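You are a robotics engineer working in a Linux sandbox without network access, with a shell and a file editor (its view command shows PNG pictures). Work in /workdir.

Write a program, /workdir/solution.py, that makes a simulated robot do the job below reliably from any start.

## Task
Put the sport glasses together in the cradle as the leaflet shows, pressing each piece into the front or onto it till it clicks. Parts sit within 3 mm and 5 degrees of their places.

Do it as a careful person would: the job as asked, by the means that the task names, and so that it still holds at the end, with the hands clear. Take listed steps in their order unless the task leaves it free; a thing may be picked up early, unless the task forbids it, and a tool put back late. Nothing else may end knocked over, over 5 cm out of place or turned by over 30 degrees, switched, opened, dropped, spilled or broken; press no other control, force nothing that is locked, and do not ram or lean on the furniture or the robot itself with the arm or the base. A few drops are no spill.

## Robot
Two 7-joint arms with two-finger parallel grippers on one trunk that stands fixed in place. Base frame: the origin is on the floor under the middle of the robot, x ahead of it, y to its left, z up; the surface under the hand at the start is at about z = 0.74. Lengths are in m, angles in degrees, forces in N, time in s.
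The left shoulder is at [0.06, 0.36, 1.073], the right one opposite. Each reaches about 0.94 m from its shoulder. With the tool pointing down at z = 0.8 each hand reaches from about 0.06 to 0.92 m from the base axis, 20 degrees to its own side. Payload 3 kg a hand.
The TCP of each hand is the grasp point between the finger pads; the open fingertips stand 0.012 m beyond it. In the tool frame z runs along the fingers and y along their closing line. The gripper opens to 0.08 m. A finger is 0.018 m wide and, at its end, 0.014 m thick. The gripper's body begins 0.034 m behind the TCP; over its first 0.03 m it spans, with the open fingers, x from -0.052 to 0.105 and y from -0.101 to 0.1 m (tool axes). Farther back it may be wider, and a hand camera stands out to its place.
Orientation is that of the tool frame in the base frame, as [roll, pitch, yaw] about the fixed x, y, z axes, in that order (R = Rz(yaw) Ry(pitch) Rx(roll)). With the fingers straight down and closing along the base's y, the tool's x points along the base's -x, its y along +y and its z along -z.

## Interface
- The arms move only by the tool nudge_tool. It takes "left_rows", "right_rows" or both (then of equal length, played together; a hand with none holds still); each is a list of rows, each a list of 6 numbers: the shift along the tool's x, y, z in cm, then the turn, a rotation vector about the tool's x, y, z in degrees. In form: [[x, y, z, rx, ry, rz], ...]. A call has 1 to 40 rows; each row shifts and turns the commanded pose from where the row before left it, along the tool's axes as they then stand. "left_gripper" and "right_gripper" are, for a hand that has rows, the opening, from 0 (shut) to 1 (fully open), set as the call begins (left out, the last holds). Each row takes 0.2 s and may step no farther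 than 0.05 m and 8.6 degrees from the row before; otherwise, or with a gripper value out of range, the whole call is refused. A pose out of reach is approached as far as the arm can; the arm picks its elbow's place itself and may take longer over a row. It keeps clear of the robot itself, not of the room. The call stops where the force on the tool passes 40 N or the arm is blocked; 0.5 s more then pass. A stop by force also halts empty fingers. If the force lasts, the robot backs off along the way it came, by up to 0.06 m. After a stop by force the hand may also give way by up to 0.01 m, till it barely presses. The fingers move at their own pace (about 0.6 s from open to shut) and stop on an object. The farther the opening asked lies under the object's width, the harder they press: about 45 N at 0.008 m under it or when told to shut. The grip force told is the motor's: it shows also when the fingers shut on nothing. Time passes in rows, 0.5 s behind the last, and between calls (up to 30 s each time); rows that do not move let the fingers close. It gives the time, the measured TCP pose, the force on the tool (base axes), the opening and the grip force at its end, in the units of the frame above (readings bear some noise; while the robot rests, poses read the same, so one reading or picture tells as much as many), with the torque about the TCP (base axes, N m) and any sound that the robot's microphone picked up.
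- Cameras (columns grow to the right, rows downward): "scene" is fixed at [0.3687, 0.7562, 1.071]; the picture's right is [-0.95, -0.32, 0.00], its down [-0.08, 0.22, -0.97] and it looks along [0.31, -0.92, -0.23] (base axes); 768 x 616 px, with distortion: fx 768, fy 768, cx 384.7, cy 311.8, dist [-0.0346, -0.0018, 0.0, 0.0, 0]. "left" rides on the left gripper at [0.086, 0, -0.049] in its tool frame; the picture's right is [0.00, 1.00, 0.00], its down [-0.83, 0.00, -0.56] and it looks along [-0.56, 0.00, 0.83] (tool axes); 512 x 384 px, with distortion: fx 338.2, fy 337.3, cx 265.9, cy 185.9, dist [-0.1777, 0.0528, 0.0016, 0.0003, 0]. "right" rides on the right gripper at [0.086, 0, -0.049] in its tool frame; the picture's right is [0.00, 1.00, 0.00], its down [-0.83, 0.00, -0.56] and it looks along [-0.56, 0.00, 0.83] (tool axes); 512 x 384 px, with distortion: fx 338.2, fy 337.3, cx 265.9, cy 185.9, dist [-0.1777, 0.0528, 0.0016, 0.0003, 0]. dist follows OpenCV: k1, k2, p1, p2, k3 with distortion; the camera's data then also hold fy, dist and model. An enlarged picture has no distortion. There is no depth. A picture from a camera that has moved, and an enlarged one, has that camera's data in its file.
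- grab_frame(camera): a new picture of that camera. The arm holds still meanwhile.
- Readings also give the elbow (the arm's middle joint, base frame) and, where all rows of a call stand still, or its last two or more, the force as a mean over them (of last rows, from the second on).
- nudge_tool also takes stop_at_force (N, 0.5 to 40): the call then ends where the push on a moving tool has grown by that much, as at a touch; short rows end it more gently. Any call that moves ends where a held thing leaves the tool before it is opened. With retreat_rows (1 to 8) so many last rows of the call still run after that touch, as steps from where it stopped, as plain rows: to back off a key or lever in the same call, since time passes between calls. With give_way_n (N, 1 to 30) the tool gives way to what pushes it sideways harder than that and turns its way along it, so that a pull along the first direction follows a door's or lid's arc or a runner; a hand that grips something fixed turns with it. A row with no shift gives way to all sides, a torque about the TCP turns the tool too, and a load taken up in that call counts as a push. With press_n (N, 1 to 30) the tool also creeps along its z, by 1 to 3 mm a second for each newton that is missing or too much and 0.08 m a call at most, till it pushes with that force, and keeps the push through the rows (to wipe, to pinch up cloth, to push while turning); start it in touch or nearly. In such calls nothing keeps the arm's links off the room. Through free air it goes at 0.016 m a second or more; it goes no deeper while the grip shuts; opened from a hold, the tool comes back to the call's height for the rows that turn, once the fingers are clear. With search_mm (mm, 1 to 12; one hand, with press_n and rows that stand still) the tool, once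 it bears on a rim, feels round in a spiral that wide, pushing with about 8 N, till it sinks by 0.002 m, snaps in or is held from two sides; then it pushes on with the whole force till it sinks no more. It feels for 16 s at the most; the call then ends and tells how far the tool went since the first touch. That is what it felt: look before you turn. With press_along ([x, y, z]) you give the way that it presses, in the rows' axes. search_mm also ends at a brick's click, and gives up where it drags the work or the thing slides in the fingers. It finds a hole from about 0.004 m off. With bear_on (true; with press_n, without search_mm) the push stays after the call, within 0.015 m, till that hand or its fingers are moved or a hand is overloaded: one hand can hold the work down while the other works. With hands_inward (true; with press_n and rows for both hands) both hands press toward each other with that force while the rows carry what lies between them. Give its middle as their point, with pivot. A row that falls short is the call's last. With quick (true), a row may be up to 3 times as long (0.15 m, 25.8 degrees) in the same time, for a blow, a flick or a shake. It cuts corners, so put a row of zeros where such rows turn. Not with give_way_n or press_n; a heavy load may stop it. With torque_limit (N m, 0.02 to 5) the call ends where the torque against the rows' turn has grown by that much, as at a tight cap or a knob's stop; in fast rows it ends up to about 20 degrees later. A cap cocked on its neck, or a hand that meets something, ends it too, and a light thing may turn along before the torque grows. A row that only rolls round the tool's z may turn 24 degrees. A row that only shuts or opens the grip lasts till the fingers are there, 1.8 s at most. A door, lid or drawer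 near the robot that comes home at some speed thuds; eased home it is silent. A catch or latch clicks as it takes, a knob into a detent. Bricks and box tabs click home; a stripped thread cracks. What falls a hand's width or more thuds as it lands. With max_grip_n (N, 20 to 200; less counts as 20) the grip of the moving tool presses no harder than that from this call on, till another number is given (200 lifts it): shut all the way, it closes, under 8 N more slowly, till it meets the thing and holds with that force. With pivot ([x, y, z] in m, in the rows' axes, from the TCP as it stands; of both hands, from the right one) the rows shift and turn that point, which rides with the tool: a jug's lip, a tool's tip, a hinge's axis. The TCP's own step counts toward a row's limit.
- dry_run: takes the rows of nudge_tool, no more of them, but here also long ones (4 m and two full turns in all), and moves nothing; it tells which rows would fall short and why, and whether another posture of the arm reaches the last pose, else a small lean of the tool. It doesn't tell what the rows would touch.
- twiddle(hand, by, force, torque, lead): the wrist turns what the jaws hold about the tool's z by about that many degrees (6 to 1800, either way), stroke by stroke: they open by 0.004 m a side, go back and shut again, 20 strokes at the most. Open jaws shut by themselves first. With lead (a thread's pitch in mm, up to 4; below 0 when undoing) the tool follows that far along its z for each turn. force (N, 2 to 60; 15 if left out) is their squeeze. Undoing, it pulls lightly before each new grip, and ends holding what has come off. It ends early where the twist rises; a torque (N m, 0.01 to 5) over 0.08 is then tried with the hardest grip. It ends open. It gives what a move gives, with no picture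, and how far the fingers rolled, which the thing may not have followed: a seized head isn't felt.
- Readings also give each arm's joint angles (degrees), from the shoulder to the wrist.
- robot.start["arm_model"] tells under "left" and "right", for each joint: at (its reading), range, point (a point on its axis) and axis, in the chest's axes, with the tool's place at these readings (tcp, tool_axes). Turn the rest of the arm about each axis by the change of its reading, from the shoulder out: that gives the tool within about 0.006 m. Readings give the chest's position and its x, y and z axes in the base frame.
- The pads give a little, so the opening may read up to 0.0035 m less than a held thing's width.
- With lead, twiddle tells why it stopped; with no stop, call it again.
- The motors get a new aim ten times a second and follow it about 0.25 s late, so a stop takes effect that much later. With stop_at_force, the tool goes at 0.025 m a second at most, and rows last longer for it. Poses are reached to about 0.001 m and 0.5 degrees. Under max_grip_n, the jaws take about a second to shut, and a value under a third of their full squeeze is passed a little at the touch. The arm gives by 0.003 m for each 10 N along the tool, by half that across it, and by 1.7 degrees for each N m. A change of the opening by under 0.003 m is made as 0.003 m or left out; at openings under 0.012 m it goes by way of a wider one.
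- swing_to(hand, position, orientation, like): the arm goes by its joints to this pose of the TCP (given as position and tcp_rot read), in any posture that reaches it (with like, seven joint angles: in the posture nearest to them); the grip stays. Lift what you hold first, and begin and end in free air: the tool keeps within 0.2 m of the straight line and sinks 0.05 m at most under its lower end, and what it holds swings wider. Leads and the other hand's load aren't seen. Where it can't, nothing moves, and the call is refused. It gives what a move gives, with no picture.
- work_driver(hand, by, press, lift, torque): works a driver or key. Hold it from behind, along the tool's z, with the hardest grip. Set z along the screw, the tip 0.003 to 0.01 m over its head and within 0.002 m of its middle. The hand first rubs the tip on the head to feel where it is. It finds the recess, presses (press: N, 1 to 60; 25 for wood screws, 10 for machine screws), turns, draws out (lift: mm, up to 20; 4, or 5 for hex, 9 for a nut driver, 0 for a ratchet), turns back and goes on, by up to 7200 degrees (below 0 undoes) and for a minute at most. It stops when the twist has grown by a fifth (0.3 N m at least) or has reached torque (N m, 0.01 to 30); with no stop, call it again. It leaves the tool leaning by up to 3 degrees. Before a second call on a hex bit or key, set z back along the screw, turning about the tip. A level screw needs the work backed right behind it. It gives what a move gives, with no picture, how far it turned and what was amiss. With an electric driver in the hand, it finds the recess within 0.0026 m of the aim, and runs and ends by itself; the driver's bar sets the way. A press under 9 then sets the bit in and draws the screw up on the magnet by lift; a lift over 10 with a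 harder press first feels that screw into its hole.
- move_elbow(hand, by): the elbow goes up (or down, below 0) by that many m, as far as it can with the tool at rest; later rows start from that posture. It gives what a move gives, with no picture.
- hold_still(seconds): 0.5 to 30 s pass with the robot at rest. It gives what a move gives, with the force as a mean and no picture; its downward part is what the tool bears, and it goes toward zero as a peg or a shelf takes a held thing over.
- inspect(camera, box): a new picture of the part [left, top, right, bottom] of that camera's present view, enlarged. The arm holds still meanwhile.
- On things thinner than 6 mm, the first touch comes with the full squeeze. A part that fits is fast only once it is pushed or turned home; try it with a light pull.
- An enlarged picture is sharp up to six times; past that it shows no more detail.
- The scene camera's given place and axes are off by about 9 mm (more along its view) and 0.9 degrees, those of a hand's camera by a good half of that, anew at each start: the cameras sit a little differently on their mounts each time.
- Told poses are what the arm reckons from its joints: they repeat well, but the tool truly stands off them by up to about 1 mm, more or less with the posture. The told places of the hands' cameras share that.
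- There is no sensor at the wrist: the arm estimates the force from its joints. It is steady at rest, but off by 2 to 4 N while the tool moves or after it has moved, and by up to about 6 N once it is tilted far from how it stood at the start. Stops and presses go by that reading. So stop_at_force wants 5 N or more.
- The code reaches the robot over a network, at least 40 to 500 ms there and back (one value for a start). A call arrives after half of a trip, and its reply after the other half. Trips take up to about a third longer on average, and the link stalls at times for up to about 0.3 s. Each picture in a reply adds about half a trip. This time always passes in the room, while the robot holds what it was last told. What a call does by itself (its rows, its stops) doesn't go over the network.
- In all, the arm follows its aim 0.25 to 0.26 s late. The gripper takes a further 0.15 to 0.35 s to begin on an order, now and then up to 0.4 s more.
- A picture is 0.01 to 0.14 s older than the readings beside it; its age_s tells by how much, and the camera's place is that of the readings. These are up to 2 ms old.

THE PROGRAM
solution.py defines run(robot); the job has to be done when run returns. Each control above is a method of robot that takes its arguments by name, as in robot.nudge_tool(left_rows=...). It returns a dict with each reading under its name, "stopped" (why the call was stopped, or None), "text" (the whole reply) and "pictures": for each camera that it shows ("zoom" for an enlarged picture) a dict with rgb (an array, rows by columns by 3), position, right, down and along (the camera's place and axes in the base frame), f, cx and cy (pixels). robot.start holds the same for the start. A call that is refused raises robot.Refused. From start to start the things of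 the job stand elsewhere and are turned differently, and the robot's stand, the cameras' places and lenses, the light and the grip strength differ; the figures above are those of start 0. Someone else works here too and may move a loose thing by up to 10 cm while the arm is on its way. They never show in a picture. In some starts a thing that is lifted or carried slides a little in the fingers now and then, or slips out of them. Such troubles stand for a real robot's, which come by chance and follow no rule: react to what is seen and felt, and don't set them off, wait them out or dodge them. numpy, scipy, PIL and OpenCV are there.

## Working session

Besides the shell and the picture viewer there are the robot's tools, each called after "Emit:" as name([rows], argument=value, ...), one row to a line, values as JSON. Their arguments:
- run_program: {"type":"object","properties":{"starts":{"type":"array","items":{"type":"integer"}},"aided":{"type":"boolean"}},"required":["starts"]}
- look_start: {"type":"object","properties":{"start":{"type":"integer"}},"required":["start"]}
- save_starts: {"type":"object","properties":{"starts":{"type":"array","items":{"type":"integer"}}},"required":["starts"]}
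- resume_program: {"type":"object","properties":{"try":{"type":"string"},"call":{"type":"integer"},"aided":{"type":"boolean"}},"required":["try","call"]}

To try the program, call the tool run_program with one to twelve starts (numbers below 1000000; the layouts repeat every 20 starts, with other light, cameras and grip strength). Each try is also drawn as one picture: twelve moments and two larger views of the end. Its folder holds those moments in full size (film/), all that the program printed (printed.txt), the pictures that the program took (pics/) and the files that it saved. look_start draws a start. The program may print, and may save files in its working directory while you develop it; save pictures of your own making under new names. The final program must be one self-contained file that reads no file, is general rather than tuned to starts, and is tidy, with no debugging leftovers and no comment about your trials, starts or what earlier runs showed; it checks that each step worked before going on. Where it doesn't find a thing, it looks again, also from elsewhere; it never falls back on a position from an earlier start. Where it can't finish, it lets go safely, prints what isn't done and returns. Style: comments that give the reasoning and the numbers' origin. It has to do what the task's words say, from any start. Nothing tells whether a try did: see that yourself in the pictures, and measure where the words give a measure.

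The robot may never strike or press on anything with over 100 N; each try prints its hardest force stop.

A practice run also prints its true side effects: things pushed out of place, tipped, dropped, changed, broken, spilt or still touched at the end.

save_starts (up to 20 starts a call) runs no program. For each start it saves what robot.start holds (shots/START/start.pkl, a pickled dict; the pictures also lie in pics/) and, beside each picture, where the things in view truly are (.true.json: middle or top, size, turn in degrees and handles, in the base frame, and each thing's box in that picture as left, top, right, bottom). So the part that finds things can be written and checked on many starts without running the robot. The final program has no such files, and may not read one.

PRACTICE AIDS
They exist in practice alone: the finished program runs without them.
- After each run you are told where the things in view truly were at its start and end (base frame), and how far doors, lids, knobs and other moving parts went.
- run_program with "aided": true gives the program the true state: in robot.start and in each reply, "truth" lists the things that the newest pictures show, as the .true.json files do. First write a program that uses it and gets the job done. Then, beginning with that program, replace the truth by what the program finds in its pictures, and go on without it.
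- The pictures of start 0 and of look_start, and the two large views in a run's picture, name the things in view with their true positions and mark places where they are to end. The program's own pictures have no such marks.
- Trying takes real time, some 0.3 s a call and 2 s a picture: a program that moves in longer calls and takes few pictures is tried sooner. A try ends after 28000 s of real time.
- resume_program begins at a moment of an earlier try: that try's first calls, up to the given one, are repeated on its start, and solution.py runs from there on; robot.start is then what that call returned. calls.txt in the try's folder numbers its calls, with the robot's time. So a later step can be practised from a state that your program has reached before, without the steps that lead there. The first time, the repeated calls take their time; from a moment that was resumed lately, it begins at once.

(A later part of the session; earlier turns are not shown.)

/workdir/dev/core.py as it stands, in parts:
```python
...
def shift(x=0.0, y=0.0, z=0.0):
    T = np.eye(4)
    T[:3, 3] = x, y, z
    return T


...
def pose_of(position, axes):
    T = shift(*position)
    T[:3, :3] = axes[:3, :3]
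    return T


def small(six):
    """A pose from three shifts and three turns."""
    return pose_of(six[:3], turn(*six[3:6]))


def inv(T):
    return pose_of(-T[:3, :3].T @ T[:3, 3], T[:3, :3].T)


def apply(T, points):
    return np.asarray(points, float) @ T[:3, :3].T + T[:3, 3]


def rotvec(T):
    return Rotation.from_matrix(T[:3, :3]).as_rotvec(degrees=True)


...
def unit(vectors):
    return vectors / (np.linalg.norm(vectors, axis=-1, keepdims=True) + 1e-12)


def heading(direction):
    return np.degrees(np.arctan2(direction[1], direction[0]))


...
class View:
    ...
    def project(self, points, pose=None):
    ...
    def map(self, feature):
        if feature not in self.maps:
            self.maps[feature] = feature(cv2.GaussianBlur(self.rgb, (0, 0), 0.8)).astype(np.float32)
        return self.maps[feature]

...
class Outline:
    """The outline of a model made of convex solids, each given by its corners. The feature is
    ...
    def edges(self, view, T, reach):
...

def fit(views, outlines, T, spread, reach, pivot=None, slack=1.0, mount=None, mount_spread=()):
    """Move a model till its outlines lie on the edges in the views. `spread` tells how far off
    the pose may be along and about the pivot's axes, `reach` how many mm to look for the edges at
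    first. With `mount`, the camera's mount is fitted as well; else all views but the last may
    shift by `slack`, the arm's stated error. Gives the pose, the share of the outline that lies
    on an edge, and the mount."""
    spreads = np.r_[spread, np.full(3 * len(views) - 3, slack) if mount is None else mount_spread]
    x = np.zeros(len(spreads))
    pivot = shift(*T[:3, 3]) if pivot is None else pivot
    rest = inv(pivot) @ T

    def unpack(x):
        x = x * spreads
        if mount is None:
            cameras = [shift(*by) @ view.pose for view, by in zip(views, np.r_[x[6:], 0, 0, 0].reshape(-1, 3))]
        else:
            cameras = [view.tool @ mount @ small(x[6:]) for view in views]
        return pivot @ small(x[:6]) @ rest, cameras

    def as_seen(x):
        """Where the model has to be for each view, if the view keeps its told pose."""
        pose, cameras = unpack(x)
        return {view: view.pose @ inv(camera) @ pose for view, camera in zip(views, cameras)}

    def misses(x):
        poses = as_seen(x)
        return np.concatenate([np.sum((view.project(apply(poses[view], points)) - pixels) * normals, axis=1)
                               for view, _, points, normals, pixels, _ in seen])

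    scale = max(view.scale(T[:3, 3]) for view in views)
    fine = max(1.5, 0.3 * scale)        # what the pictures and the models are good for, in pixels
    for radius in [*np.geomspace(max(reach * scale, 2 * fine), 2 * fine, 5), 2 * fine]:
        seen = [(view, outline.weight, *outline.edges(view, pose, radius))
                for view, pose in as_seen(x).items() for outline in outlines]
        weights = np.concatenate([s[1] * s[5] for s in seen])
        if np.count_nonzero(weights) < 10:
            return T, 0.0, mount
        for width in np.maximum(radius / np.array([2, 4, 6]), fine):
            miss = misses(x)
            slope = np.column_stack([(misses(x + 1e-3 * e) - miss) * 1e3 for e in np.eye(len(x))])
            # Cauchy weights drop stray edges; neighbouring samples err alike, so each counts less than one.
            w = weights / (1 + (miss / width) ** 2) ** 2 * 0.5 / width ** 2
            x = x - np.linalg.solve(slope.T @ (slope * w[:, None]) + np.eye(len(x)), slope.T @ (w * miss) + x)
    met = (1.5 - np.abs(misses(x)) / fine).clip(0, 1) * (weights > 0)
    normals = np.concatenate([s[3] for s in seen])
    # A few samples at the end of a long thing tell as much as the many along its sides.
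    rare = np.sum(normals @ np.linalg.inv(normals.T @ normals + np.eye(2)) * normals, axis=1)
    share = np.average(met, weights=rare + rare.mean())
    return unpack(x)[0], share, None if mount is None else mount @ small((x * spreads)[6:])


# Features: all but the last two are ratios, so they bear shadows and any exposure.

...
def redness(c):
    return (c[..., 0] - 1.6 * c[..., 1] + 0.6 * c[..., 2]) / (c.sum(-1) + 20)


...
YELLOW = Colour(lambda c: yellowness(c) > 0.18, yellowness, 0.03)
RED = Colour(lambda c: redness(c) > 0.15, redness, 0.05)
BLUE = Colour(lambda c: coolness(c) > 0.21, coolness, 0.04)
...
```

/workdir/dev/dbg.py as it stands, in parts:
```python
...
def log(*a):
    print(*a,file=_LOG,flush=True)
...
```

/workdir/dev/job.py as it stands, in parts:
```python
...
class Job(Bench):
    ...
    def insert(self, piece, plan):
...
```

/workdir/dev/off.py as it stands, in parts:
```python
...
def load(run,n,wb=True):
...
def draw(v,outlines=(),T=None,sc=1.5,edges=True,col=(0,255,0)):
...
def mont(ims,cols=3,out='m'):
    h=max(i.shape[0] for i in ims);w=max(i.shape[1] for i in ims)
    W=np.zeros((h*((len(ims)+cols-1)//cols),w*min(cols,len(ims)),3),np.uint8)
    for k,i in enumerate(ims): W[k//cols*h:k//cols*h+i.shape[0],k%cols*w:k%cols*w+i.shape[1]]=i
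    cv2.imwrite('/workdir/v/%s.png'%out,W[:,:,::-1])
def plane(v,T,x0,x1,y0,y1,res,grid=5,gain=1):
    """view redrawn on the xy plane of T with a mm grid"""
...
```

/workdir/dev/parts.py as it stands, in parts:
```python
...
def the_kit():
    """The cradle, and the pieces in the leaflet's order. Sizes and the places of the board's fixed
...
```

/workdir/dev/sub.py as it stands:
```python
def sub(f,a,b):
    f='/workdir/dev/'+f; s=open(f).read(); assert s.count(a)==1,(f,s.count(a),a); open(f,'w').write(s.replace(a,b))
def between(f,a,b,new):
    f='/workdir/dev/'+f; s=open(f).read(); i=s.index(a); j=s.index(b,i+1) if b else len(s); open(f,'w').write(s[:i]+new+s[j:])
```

```bash
cd /workdir/dev; cat > /tmp/e.py <<'E'
import sys; sys.path.insert(0,'/workdir/dev')
from sub import *
between('core.py','def fit(views','# Features: all','''def fit(views, outlines, T, spread, reach, pivot=None, slack=1.0, mount=None, mount_spread=()):
    """Move a model till its outlines lie on the edges in the views. `spread` tells how far off
    the pose may be along and about the pivot's axes, `reach` how many mm to look for the edges at
    first. With `mount`, the camera's mount is fitted as well; else all views but the last may
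    shift by `slack`, the arm's stated error. The last unknown is how much blur swells the outline.
    Gives the pose, the share of the outline that lies on an edge, and the mount."""
    scale = max(view.scale(T[:3, 3]) for view in views)
    fine = max(1.5, 0.3 * scale)        # what the pictures and the models are good for, in pixels
    spreads = np.r_[spread, np.full(3 * len(views) - 3, slack) if mount is None else mount_spread, fine]
    x = np.zeros(len(spreads))
    pivot = shift(*T[:3, 3]) if pivot is None else pivot
    rest = inv(pivot) @ T

    def unpack(x):
        own, others = np.split(x * spreads, (6, -1))[:2]
        if mount is None:
            cameras = [shift(*by) @ view.pose for view, by in zip(views, np.r_[others, 0, 0, 0].reshape(-1, 3))]
        else:
            cameras = [view.tool @ mount @ small(others) for view in views]
        return pivot @ small(own) @ rest, cameras

    def as_seen(x):
        """Where the model has to be for each view, if the view keeps its told pose."""
        pose, cameras = unpack(x)
        return {view: view.pose @ inv(camera) @ pose for view, camera in zip(views, cameras)}

    def misses(x):
        poses = as_seen(x)
        return np.concatenate([np.sum((view.project(apply(poses[view], points)) - pixels) * normals, axis=1)
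                               for view, _, points, normals, pixels, _ in seen]) + fine * np.tanh(x[-1])

    for radius in [*np.geomspace(max(reach * scale, 2 * fine), 2 * fine, 5), 2 * fine]:
        seen = [(view, outline.weight, *outline.edges(view, pose, radius))
                for view, pose in as_seen(x).items() for outline in outlines]
        weights = np.concatenate([s[1] * s[5] for s in seen])
        if np.count_nonzero(weights) < 10:
            return T, 0.0, mount
        for width in np.maximum(radius / np.array([2, 4, 6]), fine):
            miss = misses(x)
            slope = np.column_stack([(misses(x + 1e-3 * e) - miss) * 1e3 for e in np.eye(len(x))])
            # Cauchy weights drop stray edges; neighbouring samples err alike, so each counts less than one.
            w = weights / (1 + (miss / width) ** 2) ** 2 * 0.5 / width ** 2
            x = x - np.linalg.solve(slope.T @ (slope * w[:, None]) + np.eye(len(x)), slope.T @ (w * miss) + x)
            x[-1] = np.clip(x[-1], -1.5, 1.5)
    met = (1.5 - np.abs(misses(x)) / fine).clip(0, 1) * (weights > 0)
    normals = np.concatenate([s[3] for s in seen])
    # A few samples at the end of a long thing tell as much as the many along its sides.
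    rare = np.sum(normals @ np.linalg.inv(normals.T @ normals + np.eye(2)) * normals, axis=1)
    pose, cameras = unpack(x)
    return pose, np.average(met, weights=rare + rare.mean()), inv(views[-1].tool) @ cameras[-1]


''')
sub('core.py','''    return (c[..., 0] - 1.6 * c[..., 1] + 0.6 * c[..., 2]) / (c.sum(-1) + 20)
''','''    """Levelled off, so that faces that mirror the wood still count as red."""
    return np.tanh(RK * (c[..., 0] - 1.6 * c[..., 1] + 0.6 * c[..., 2]) / (c.sum(-1) + 20))


RK = 8
''')
sub('core.py','redness(c) > 0.15, redness, 0.05','redness(c) > 0.83, redness, 0.15')
E
python3 /tmp/e.py; cat > replay.py <<'E'
from off import *
import re
def calls(run,fn):
    """(picture no, piece no, initial pose, held?) for each call of fn"""
    d='/workdir/runs/'+run; F=pickle.load(open(d+'/fits.pkl','rb')); done=set()
    for l in open(d+'/log.txt'):
        m=re.match(r"\s+fit %s \[.*'p(\d+)'\] \[(.*?)\]"%fn,l)
        if m and m.group(1) not in done:
            done.add(m.group(1)); C=[f for f in F if f[0][-1]=='p'+m.group(1) and f[1]==fn]
            if C: yield load(d,int(m.group(1))),C[0][2],small(np.array(m.group(2).split(),float)),max(C,key=lambda f:f[4])
def tru(v,p,T):
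    c=apply(T,p.middle); C=[(apply(inv(v.d['kit']),np.array(t['centre'])*1000),t) for t in v.d['truth'] or [] if p.name in t['name']]
    if not C: return np.full(3,np.nan),0,0
    q,t=min(C,key=lambda x:np.linalg.norm(x[0]-c)); return (q-c).round(1),t['tilt'],round(t['yaw']-heading(v.d['kit'][:3,0]))
def by(A,B): return np.r_[B[:3,3]-A[:3,3],rotvec(B@inv(A))].round(1)
R19=['019_start%d'%s for s in(2,9,13,1,0)]; R18=['018_start%d'%s for s in(2,9,13,1,18)]
cr,P=the_kit(); P=P+[cr]
E
cat > /tmp/q.py <<'E'
import sys; sys.path.insert(0,'/workdir/dev')
from replay import *
import off
ims=[]
for run in R19[:3]+['018_start18']:
  for v,no,T,old in calls(run,'check_hold'):
    p=P[no]
    if p.name!='temple' or (run[-2:]=='13' and int(v.name[1:])>1000): continue
    closing=v.tool[:3,1]; across=unit(np.cross(closing,T[:3,2])); pads=pose_of(apply(v.tool,(0,0,6)),np.column_stack([across,closing,np.cross(across,closing)]))
    o=Outline(p.solids,redness,0.15,only=lambda q:q[:,2]<10)
    R=[fit([v],[o],T,(0,0.3,0,1,4,0.3),r,pads) for r in(2,5,12,20)]
    b=max(R,key=lambda r:r[1]); print(run,v.name,[(round(r[1],2),by(T,r[0])[1]) for r in R],by(T,b[0]),*tru(v,p,b[0]))
    im=draw(v,[o],b[0],sc=1); c=np.array(im.shape[1::-1])-v.project(b[0][:3,3]); c=c.astype(int)
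    m=(v.map(redness)[::-1,::-1].clip(0,1)*255).astype(np.uint8)
    s=np.s_[max(c[1]-150,0):c[1]+50,max(c[0]-50,0):c[0]+50]; ims+=[im[s],np.dstack([m[s]]*3)]
mont(ims,8)
E
OMP_NUM_THREADS=1 python3 /tmp/q.py | sed 's/np.float64//g'
```

```text
019_start2 p0955 [((0.7), (-2.2)), ((0.71), (-2.3)), ((0.99), (-6.9)), ((0.99), (-7.0))] [ 1.3 -6.9 -0.2 -3.4 -0.6 -0. ] [-0.8  1.1 -1.3] 5 -1
019_start2 p0989 [((0.98), (-0.5)), ((0.98), (-0.5)), ((0.98), (-0.5)), ((0.98), (-0.5))] [ 1.3 -0.5  0.1 -0.2 -0.6 -0. ] [-1.8  0.3 -0.7] 2 -1
019_start9 p0726 [((0.61), (2.4)), ((1.0), (4.6)), ((1.0), (4.6)), ((1.0), (4.6))] [ 0.9  4.6  0.3  2.3 -0.4 -0.1] [-0.3  0.5 -0.7] 2 0
019_start9 p0760 [((0.97), (-4.6)), ((0.97), (-4.6)), ((0.97), (-4.6)), ((0.97), (-4.6))] [ 1.1 -4.6 -0.1 -2.3 -0.5 -0. ] [-1.1  1.7 -0.3] 4 0
019_start13 p0843 [((0.99), (-6.5)), ((0.99), (-6.5)), ((0.99), (-6.5)), ((0.99), (-6.5))] [-1.3 -6.5 -0.1 -3.2  0.6  0. ] [ 1.2  0.6 -1.5] 4 -1
019_start13 p0877 [((0.69), (-2.1)), ((0.98), (-3.6)), ((0.98), (-3.6)), ((0.98), (-3.6))] [-1.  -3.6 -0.2 -1.8  0.4  0. ] [ 1.1  0.5 -1.2] 4 -1
019_start13 p0939 [((0.65), (-5.5)), ((0.65), (-5.5)), ((0.7), (-6.6)), ((0.98), (-8.7))] [-0.7 -8.7 -0.2 -4.3  0.3  0. ] [ 0.5  1.4 -0.1] 6 -1
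018_start18 p0778 [((1.0), (0.7)), ((1.0), (0.7)), ((1.0), (0.7)), ((1.0), (0.7))] [-0.7  0.7  0.1  0.3  0.3  0. ] [ 1.   0.5 -1.7] 1 0
018_start18 p0811 [((0.73), (-2.2)), ((0.72), (-2.2)), ((0.73), (-2.2)), ((0.73), (-2.3))] [-0.7 -2.3 -0.2 -1.1  0.3  0. ] [ 0.   2.1 -1.9] 1 0
```

View /workdir/v/m.png

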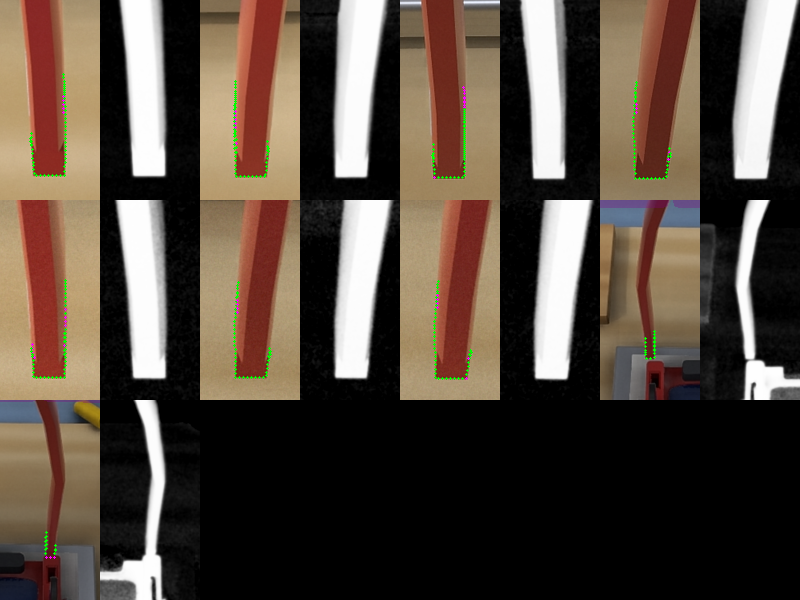

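```bash
cd /workdir/dev; cat > /tmp/q.py <<'E'
import sys; sys.path.insert(0,'/workdir/dev')
from replay import *
for run in R19[:4]:
  for v,no,T,old in calls(run,'check_hold'):
    p=P[no]
    if p.name=='temple' or (run[-2:]=='t1' and int(v.name[1:])>690): continue
    closing=v.tool[:3,1]; across=unit(np.cross(closing,T[:3,2])); pads=pose_of(apply(v.tool,(0,0,6)),np.column_stack([across,closing,np.cross(across,closing)]))
    high=p.foot[2]+(10 if p.wobble else 40)
    o=Outline(p.solids,p.colour.feature,p.colour.least,only=lambda q:q[:,2]<high)
    s=(4,0.5,0.3,1,0.5,2) if p.name=='lens' else (0.5,0.5,1,1,0.5,1)
    R=[max([fit([v],[o],T,s,r,pads) for r in(2,5,12)],key=lambda r:r[1]) for s in (s,(4,0.5,4,1,8,2))]
    print(run[9:],v.name,p.name[:4],'%.2f'%R[0][1],by(T,R[0][0]),tru(v,p,R[0][0])[0],'| %.2f'%R[1][1],by(T,R[1][0]))
E
OMP_NUM_THREADS=1 python3 /tmp/q.py | sed -E 's/np.float64//g; s/ +/ /g'
```

```text
2 p0147 fron 0.83 [ 0.4 -0.7 0.9 0.1 0.3 0.6] [-0.7 1.1 -0.2] | 0.86 [ 0.5 -1.2 1.1 0.2 0.4 1. ]
2 p0180 lens 0.90 [ 4.9 -0.6 0. -0.3 0. -0.4] [-0.3 0.2 -0.4] | 0.97 [ 4.8 -0.6 1.1 -0.5 3.4 0. ]
2 p0193 lens 0.95 [ 0.1 -0.1 0. 0.3 0. 0.1] [-0.1 -0.4 -1.3] | 0.95 [-0.3 -0.1 0.3 0.3 0.5 0.2]
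2 p0241 lens 0.95 [ 5.3 -0.6 -0.1 -0.4 0.2 -0.2] [ 1. 0.3 -1.5] | 0.97 [ 6.5 -0.6 -0.3 -0.2 3.3 0.1]
2 p0254 lens 0.96 [ 0.1 -0.1 -0. 0.3 -0. 0.2] [-0.7 0.1 -1. ] | 0.96 [ 0.1 -0.1 -0. 0.3 -0. 0.2]
2 p0302 lens 0.92 [ 0.4 -0.8 0. -0.5 -0.1 -0.3] [ 1. 0.3 -1. ] | 0.93 [ 0.8 -0.7 -0.4 -0.4 -0.4 -0.2]
2 p0339 lens 0.90 [ 2.2 -0.9 0.2 -0.1 0.1 -0.4] [-0.3 0.5 0.2] | 0.93 [ 1.1 -1. 1. 0.1 0.3 0. ]
2 p0352 lens 0.45 [-0.3 0.7 0.1 -0.2 0.2 -2.4] [-2. -0.2 -0.8] | 0.94 [-4.1 -0. 0.7 -0.4 7.8 -0.6]
2 p0469 nose 0.82 [-0.3 0.1 0.7 0.1 -0. 0.1] [-0.9 -0.8 -0.2] | 0.80 [-1.9 0.1 -0.3 0.1 -0.1 0.1]
2 p0587 nose 0.93 [ 0.1 -0.5 -0. -0.1 -0. -0.2] [ 1.5 0.4 -0.3] | 0.94 [ 1.2 -0.4 -1.2 -0.2 -1.2 -0.3]
2 p0784 brow 0.95 [0.1 0.9 0.4 0.2 0.4 1.2] [-0.8 -1.7 0.1] | 1.00 [-1.1 0.5 -0.5 0.2 1.6 2.6]
2 p0856 brow 0.98 [-0. -0.8 -0.3 -0.1 -0. 0.8] [ 0.6 0.9 -0.1] | 0.96 [ 0.8 -0.4 -1.1 0.1 -0.6 1.9]
2 p0888 side 0.92 [ 0.8 0.1 0.1 0. -0.5 1.3] [-0.6 1.1 -0.2] | 0.96 [ 0.7 1.4 -0.5 0.8 -0.5 2.3]
2 p0922 side 0.98 [ 1.4 -0.1 -0.3 -0. -0.9 0. ] [-1.8 -1. -0.6] | 0.98 [ 1.3 -0.6 0.2 -0.1 -0.9 0.3]
2 p1064 ear 0.93 [-0.1 -0.9 0.3 -0.7 -0. -0.4] [0.9 0.7 0.9] | 0.98 [-0.9 -0.9 0. -0.7 -2. -1.2]
2 p1142 ear 0.78 [-0.1 0.8 -0.5 0.6 0. -0.3] [-0.8 -1.8 0.1] | 0.76 [-0.9 0.7 -0.4 0.4 -2.3 -1. ]
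9 p0153 fron 0.82 [-0.9 0.6 0.9 0.1 0.1 -0.5] [ 1.1 1.3 -0.1] | 0.81 [-0.7 0.6 0.9 0.4 -0.3 -1. ]
9 p0186 lens 0.93 [ 0.6 0.7 0.1 -0.2 -0.3 0.5] [-0.3 -0.5 0.5] | 0.97 [ 0.8 0.8 0.1 0.1 -1.5 0.3]
9 p0225 lens 0.93 [-1.9 0.9 -0.4 0.8 -1.3 -1.3] [ 1.7 -0.2 1.4] | 0.98 [-1.3 0.9 0.1 0.7 -2. -0.9]
9 p0304 nose 0.85 [ 0.3 0.1 0.6 0.2 -0.1 -0.2] [ 1. 0.3 -1.4] | 0.79 [ 1. 0.1 -0.3 0.2 -2.8 -0.5]
9 p0405 nose 0.75 [ 0.2 0. -0.2 0.1 -0.1 -0.1] [0.2 0.1 1.1] | 0.77 [ 1.6 0.2 -1.5 0. -3.4 0.2]
9 p0488 brow 0.99 [ 0.1 0.8 0.3 0.2 0. -1. ] [ 0.9 -0.4 -0.1] | 0.96 [ 1.2 0.4 -0.5 0. -0.7 -2. ]
9 p0598 brow 0.97 [ 0.1 0.7 0.2 0.3 -0. -0.9] [ 0.6 -0.3 -1. ] | 0.95 [ 1.2 0.4 -0.7 0.3 -0.8 -1.8]
9 p0627 side 1.00 [-0.9 -0.1 -0.7 -0. 0.5 -0.7] [ 1.4 0.7 -0.7] | 1.00 [-0.9 0.3 -1.1 -0.1 0.4 -0.8]
9 p0658 side 0.95 [ 1. 0.2 0.7 0. -1.4 -0.4] [-0.2 0.6 0.6] | 0.94 [ 1.1 -0.7 2. -0. -1.2 0.2]
9 p0830 ear 0.77 [-0. 0.5 0.7 0.4 -0. 0.2] [-0.3 -0.9 -0. ] | 0.97 [-0.3 0.8 0.8 0.4 -4. 1.2]
9 p0939 ear 0.85 [ 0.1 0.9 0.3 0.6 -0. -0.3] [ 0.7 -0.7 1. ] | 0.95 [ 0.6 1. 0.2 0.6 1. -1.3]
13 p0156 fron 0.86 [-0.9 0.6 -0.4 0.2 -0.2 -0.5] [ 0.8 0.3 -0.3] | 0.83 [-0.7 0.6 -0.3 0.4 -0.4 -0.9]
13 p0189 lens 0.93 [ 0.6 0.7 0. -0.3 -0.1 0.8] [-0.6 -0.2 0.3] | 0.93 [ 1. 0.7 -0.1 -0.2 -1.1 0.6]
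13 p0228 lens 0.89 [-0.3 -0.9 -0. -0.8 0.1 0.8] [ 0.1 0.7 -0.8] | 0.89 [-1.9 -0.8 -0. -0.7 -1.9 0.8]
13 p0340 nose 0.90 [ 0.1 0.1 0.1 0.2 0. -0.1] [-0.3 0.2 0.2] | 0.84 [ 1.8 0.1 -0.8 0.2 0.9 -0.2]
13 p0452 nose 0.80 [ 0.2 0.2 0.7 0.3 0. -0.2] [-0.1 0.8 0.5] | 0.83 [ 1.6 0.2 -0.3 0.2 -1. -0.6]
13 p0566 brow 0.99 [-0.2 -0.8 0.4 -0.1 -0. -0.9] [0.2 0.8 0.4] | 0.99 [-1. -0.5 -0.4 0. 0.7 -1.9]
13 p0676 brow 0.99 [ 0.1 0.8 0.4 0.1 -0. -1. ] [ 0.1 -0.4 -0.3] | 1.00 [ 1.5 0.4 -0.7 0. -1. -2.1]
13 p0708 side 0.98 [-1.1 0. 0. -0. 0.6 -0.2] [ 1. -0.2 -0.1] | 0.99 [-1.1 0.3 -0.3 -1. 0.5 -0.3]
13 p0738 side 0.98 [-1.1 -0.1 -0.4 -0.1 0.6 -0.3] [ 1.7 -0.4 -0.3] | 0.99 [-1.1 -0.2 -0.5 -1.1 0.6 -0.4]
1 p0167 fron 0.81 [-0.8 -0.7 0.2 -0. 0.1 0.3] [ 0.6 1.5 -0.1] | 0.82 [-0.6 -1.1 0.4 -0. -0.2 0. ]
1 p0204 lens 0.91 [ 0.2 0.8 0.1 0.5 -0.3 0.3] [-0.2 -0.7 0.5] | 0.96 [ 0.8 0.8 -0.6 0.5 -1.1 0.2]
1 p0241 lens 0.93 [ 0.3 0.8 -0. 0.2 0. -0.2] [-0.2 -0.8 0.6] | 0.93 [ 0.6 0.8 -0.2 0.1 0.1 -0.2]
1 p0318 nose 0.75 [ 0.1 0.3 0. 0.2 -0. 0.1] [-0.1 0.4 0.7] | 0.79 [ 0.5 0.3 -0.6 0.2 -1.3 0.1]
1 p0429 nose 0.59 [ 0.3 0.1 1. 0. -0. 0.1] [-0.6 1.6 0.1] | 0.56 [ 0.5 0.1 0.9 -0.1 -0.4 0.5]
1 p0550 brow 0.98 [ 0.1 0.8 0.6 0. -0.1 -0.9] [ 0.2 -0.9 -0. ] | 0.96 [ 0.9 0.4 -0.1 0.1 -0.9 -2. ]
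1 p0617 brow 0.90 [ 0. 0.7 0.4 0.1 -0.2 -0.9] [-0.3 0. 0.7] | 0.95 [ 0.8 0.4 -0. -0. -1.5 -1.8]
1 p0645 side 0.99 [-1.1 0.1 0.2 0. 0.7 -0.2] [0.8 0.5 0.4] | 0.99 [-1.1 0.7 -0.2 0.3 0.7 -0.3]
1 p0681 side 0.74 [-0.3 0.2 0.4 0. 0.3 -0.7] [ 0.3 -0.2 -0.1] | 0.90 [-0.3 1.7 -0.9 1.8 -0. -2.9]
1 p0688 side 0.90 [ 0.1 0.1 0.2 0. -0.2 -0.2] [1. 0.4 0.5] | 0.91 [ 0.1 -0. 0.3 -0.6 -0.2 -0.2]
```

```bash
cd /workdir/dev; grep -h "fit calibrate \['p[0-9]*'\]" ../runs/019_start{2,9,13,1,0}/log.txt | sed -E 's/ +/ /g' | cut -c1-150; cat > /tmp/q.py <<'E'
import sys; sys.path.insert(0,'/workdir/dev')
from replay import *
ims=[]
for run in R19[:3]:
  for n in re.findall(r"fit calibrate \['p(\d+)'\]",open('/workdir/runs/%s/log.txt'%run).read()):
    v=load('/workdir/runs/'+run,int(n)); v.hidden[:]=0
    T=v.tool@shift(9)@pose_of((0,0,0),np.array([[0,0,1],[1,0,0],[0,1,0.]]))
    ims.append(plane(v,T,-16,16,-10,15,11,gain=1.6))
mont(ims,3)
E
OMP_NUM_THREADS=1 python3 /tmp/q.py
```

```text
 fit calibrate ['p0018'] [ -29.87 -5.82 36.4 -127.6 126.86 -0.11] by [-0.41 0.43 0. 0. 0. 0. ] share 0.68
 fit calibrate ['p0036'] [ 41.56 0.03 36.76 126.72 -127.63 -0.25] by [-1.11 -0.08 0. 0. 0. 0. ] share 0.67
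 fit calibrate ['p0018'] [ -43.61 -3.17 35.1 126.84 -127.62 -0.11] by [ 0.33 -0.05 0. 0. 0. 0. ] share 0.66
 fit calibrate ['p0036'] [ 40.9 0.07 34.84 127.45 -126.99 0.05] by [-0.46 -0.58 0. 0. 0. 0. ] share 0.67
 fit calibrate ['p0018'] [ -40.94 0.83 34.8 -126.55 127.71 -0.11] by [ 0.64 -0.02 0. 0. 0. 0. ] share 0.65
 fit calibrate ['p0036'] [ 39.67 1.18 35.22 127.57 -126.8 0.01] by [ 0.54 -0.31 0. 0. 0. 0. ] share 0.66
 fit calibrate ['p0018'] [ -39.44 7.3 35. -127.54 126.82 -0.22] by [1.01 0.36 0. 0. 0. 0. ] share 0.64
 fit calibrate ['p0036'] [ 39.99 -1.03 35.54 125.97 -128.45 -0.68] by [0.26 0.47 0. 0. 0. 0. ] share 0.67
 fit calibrate ['p0018'] [ -37.99 2.37 36. 126.53 -128.02 0.22] by [-1.17 0.24 0. 0. 0. 0. ] share 0.67
 fit calibrate ['p0036'] [ 39.27 -1.66 34.35 127.73 -126.65 -0.14] by [1.01 0.27 0. 0. 0. 0. ] share 0.65
```

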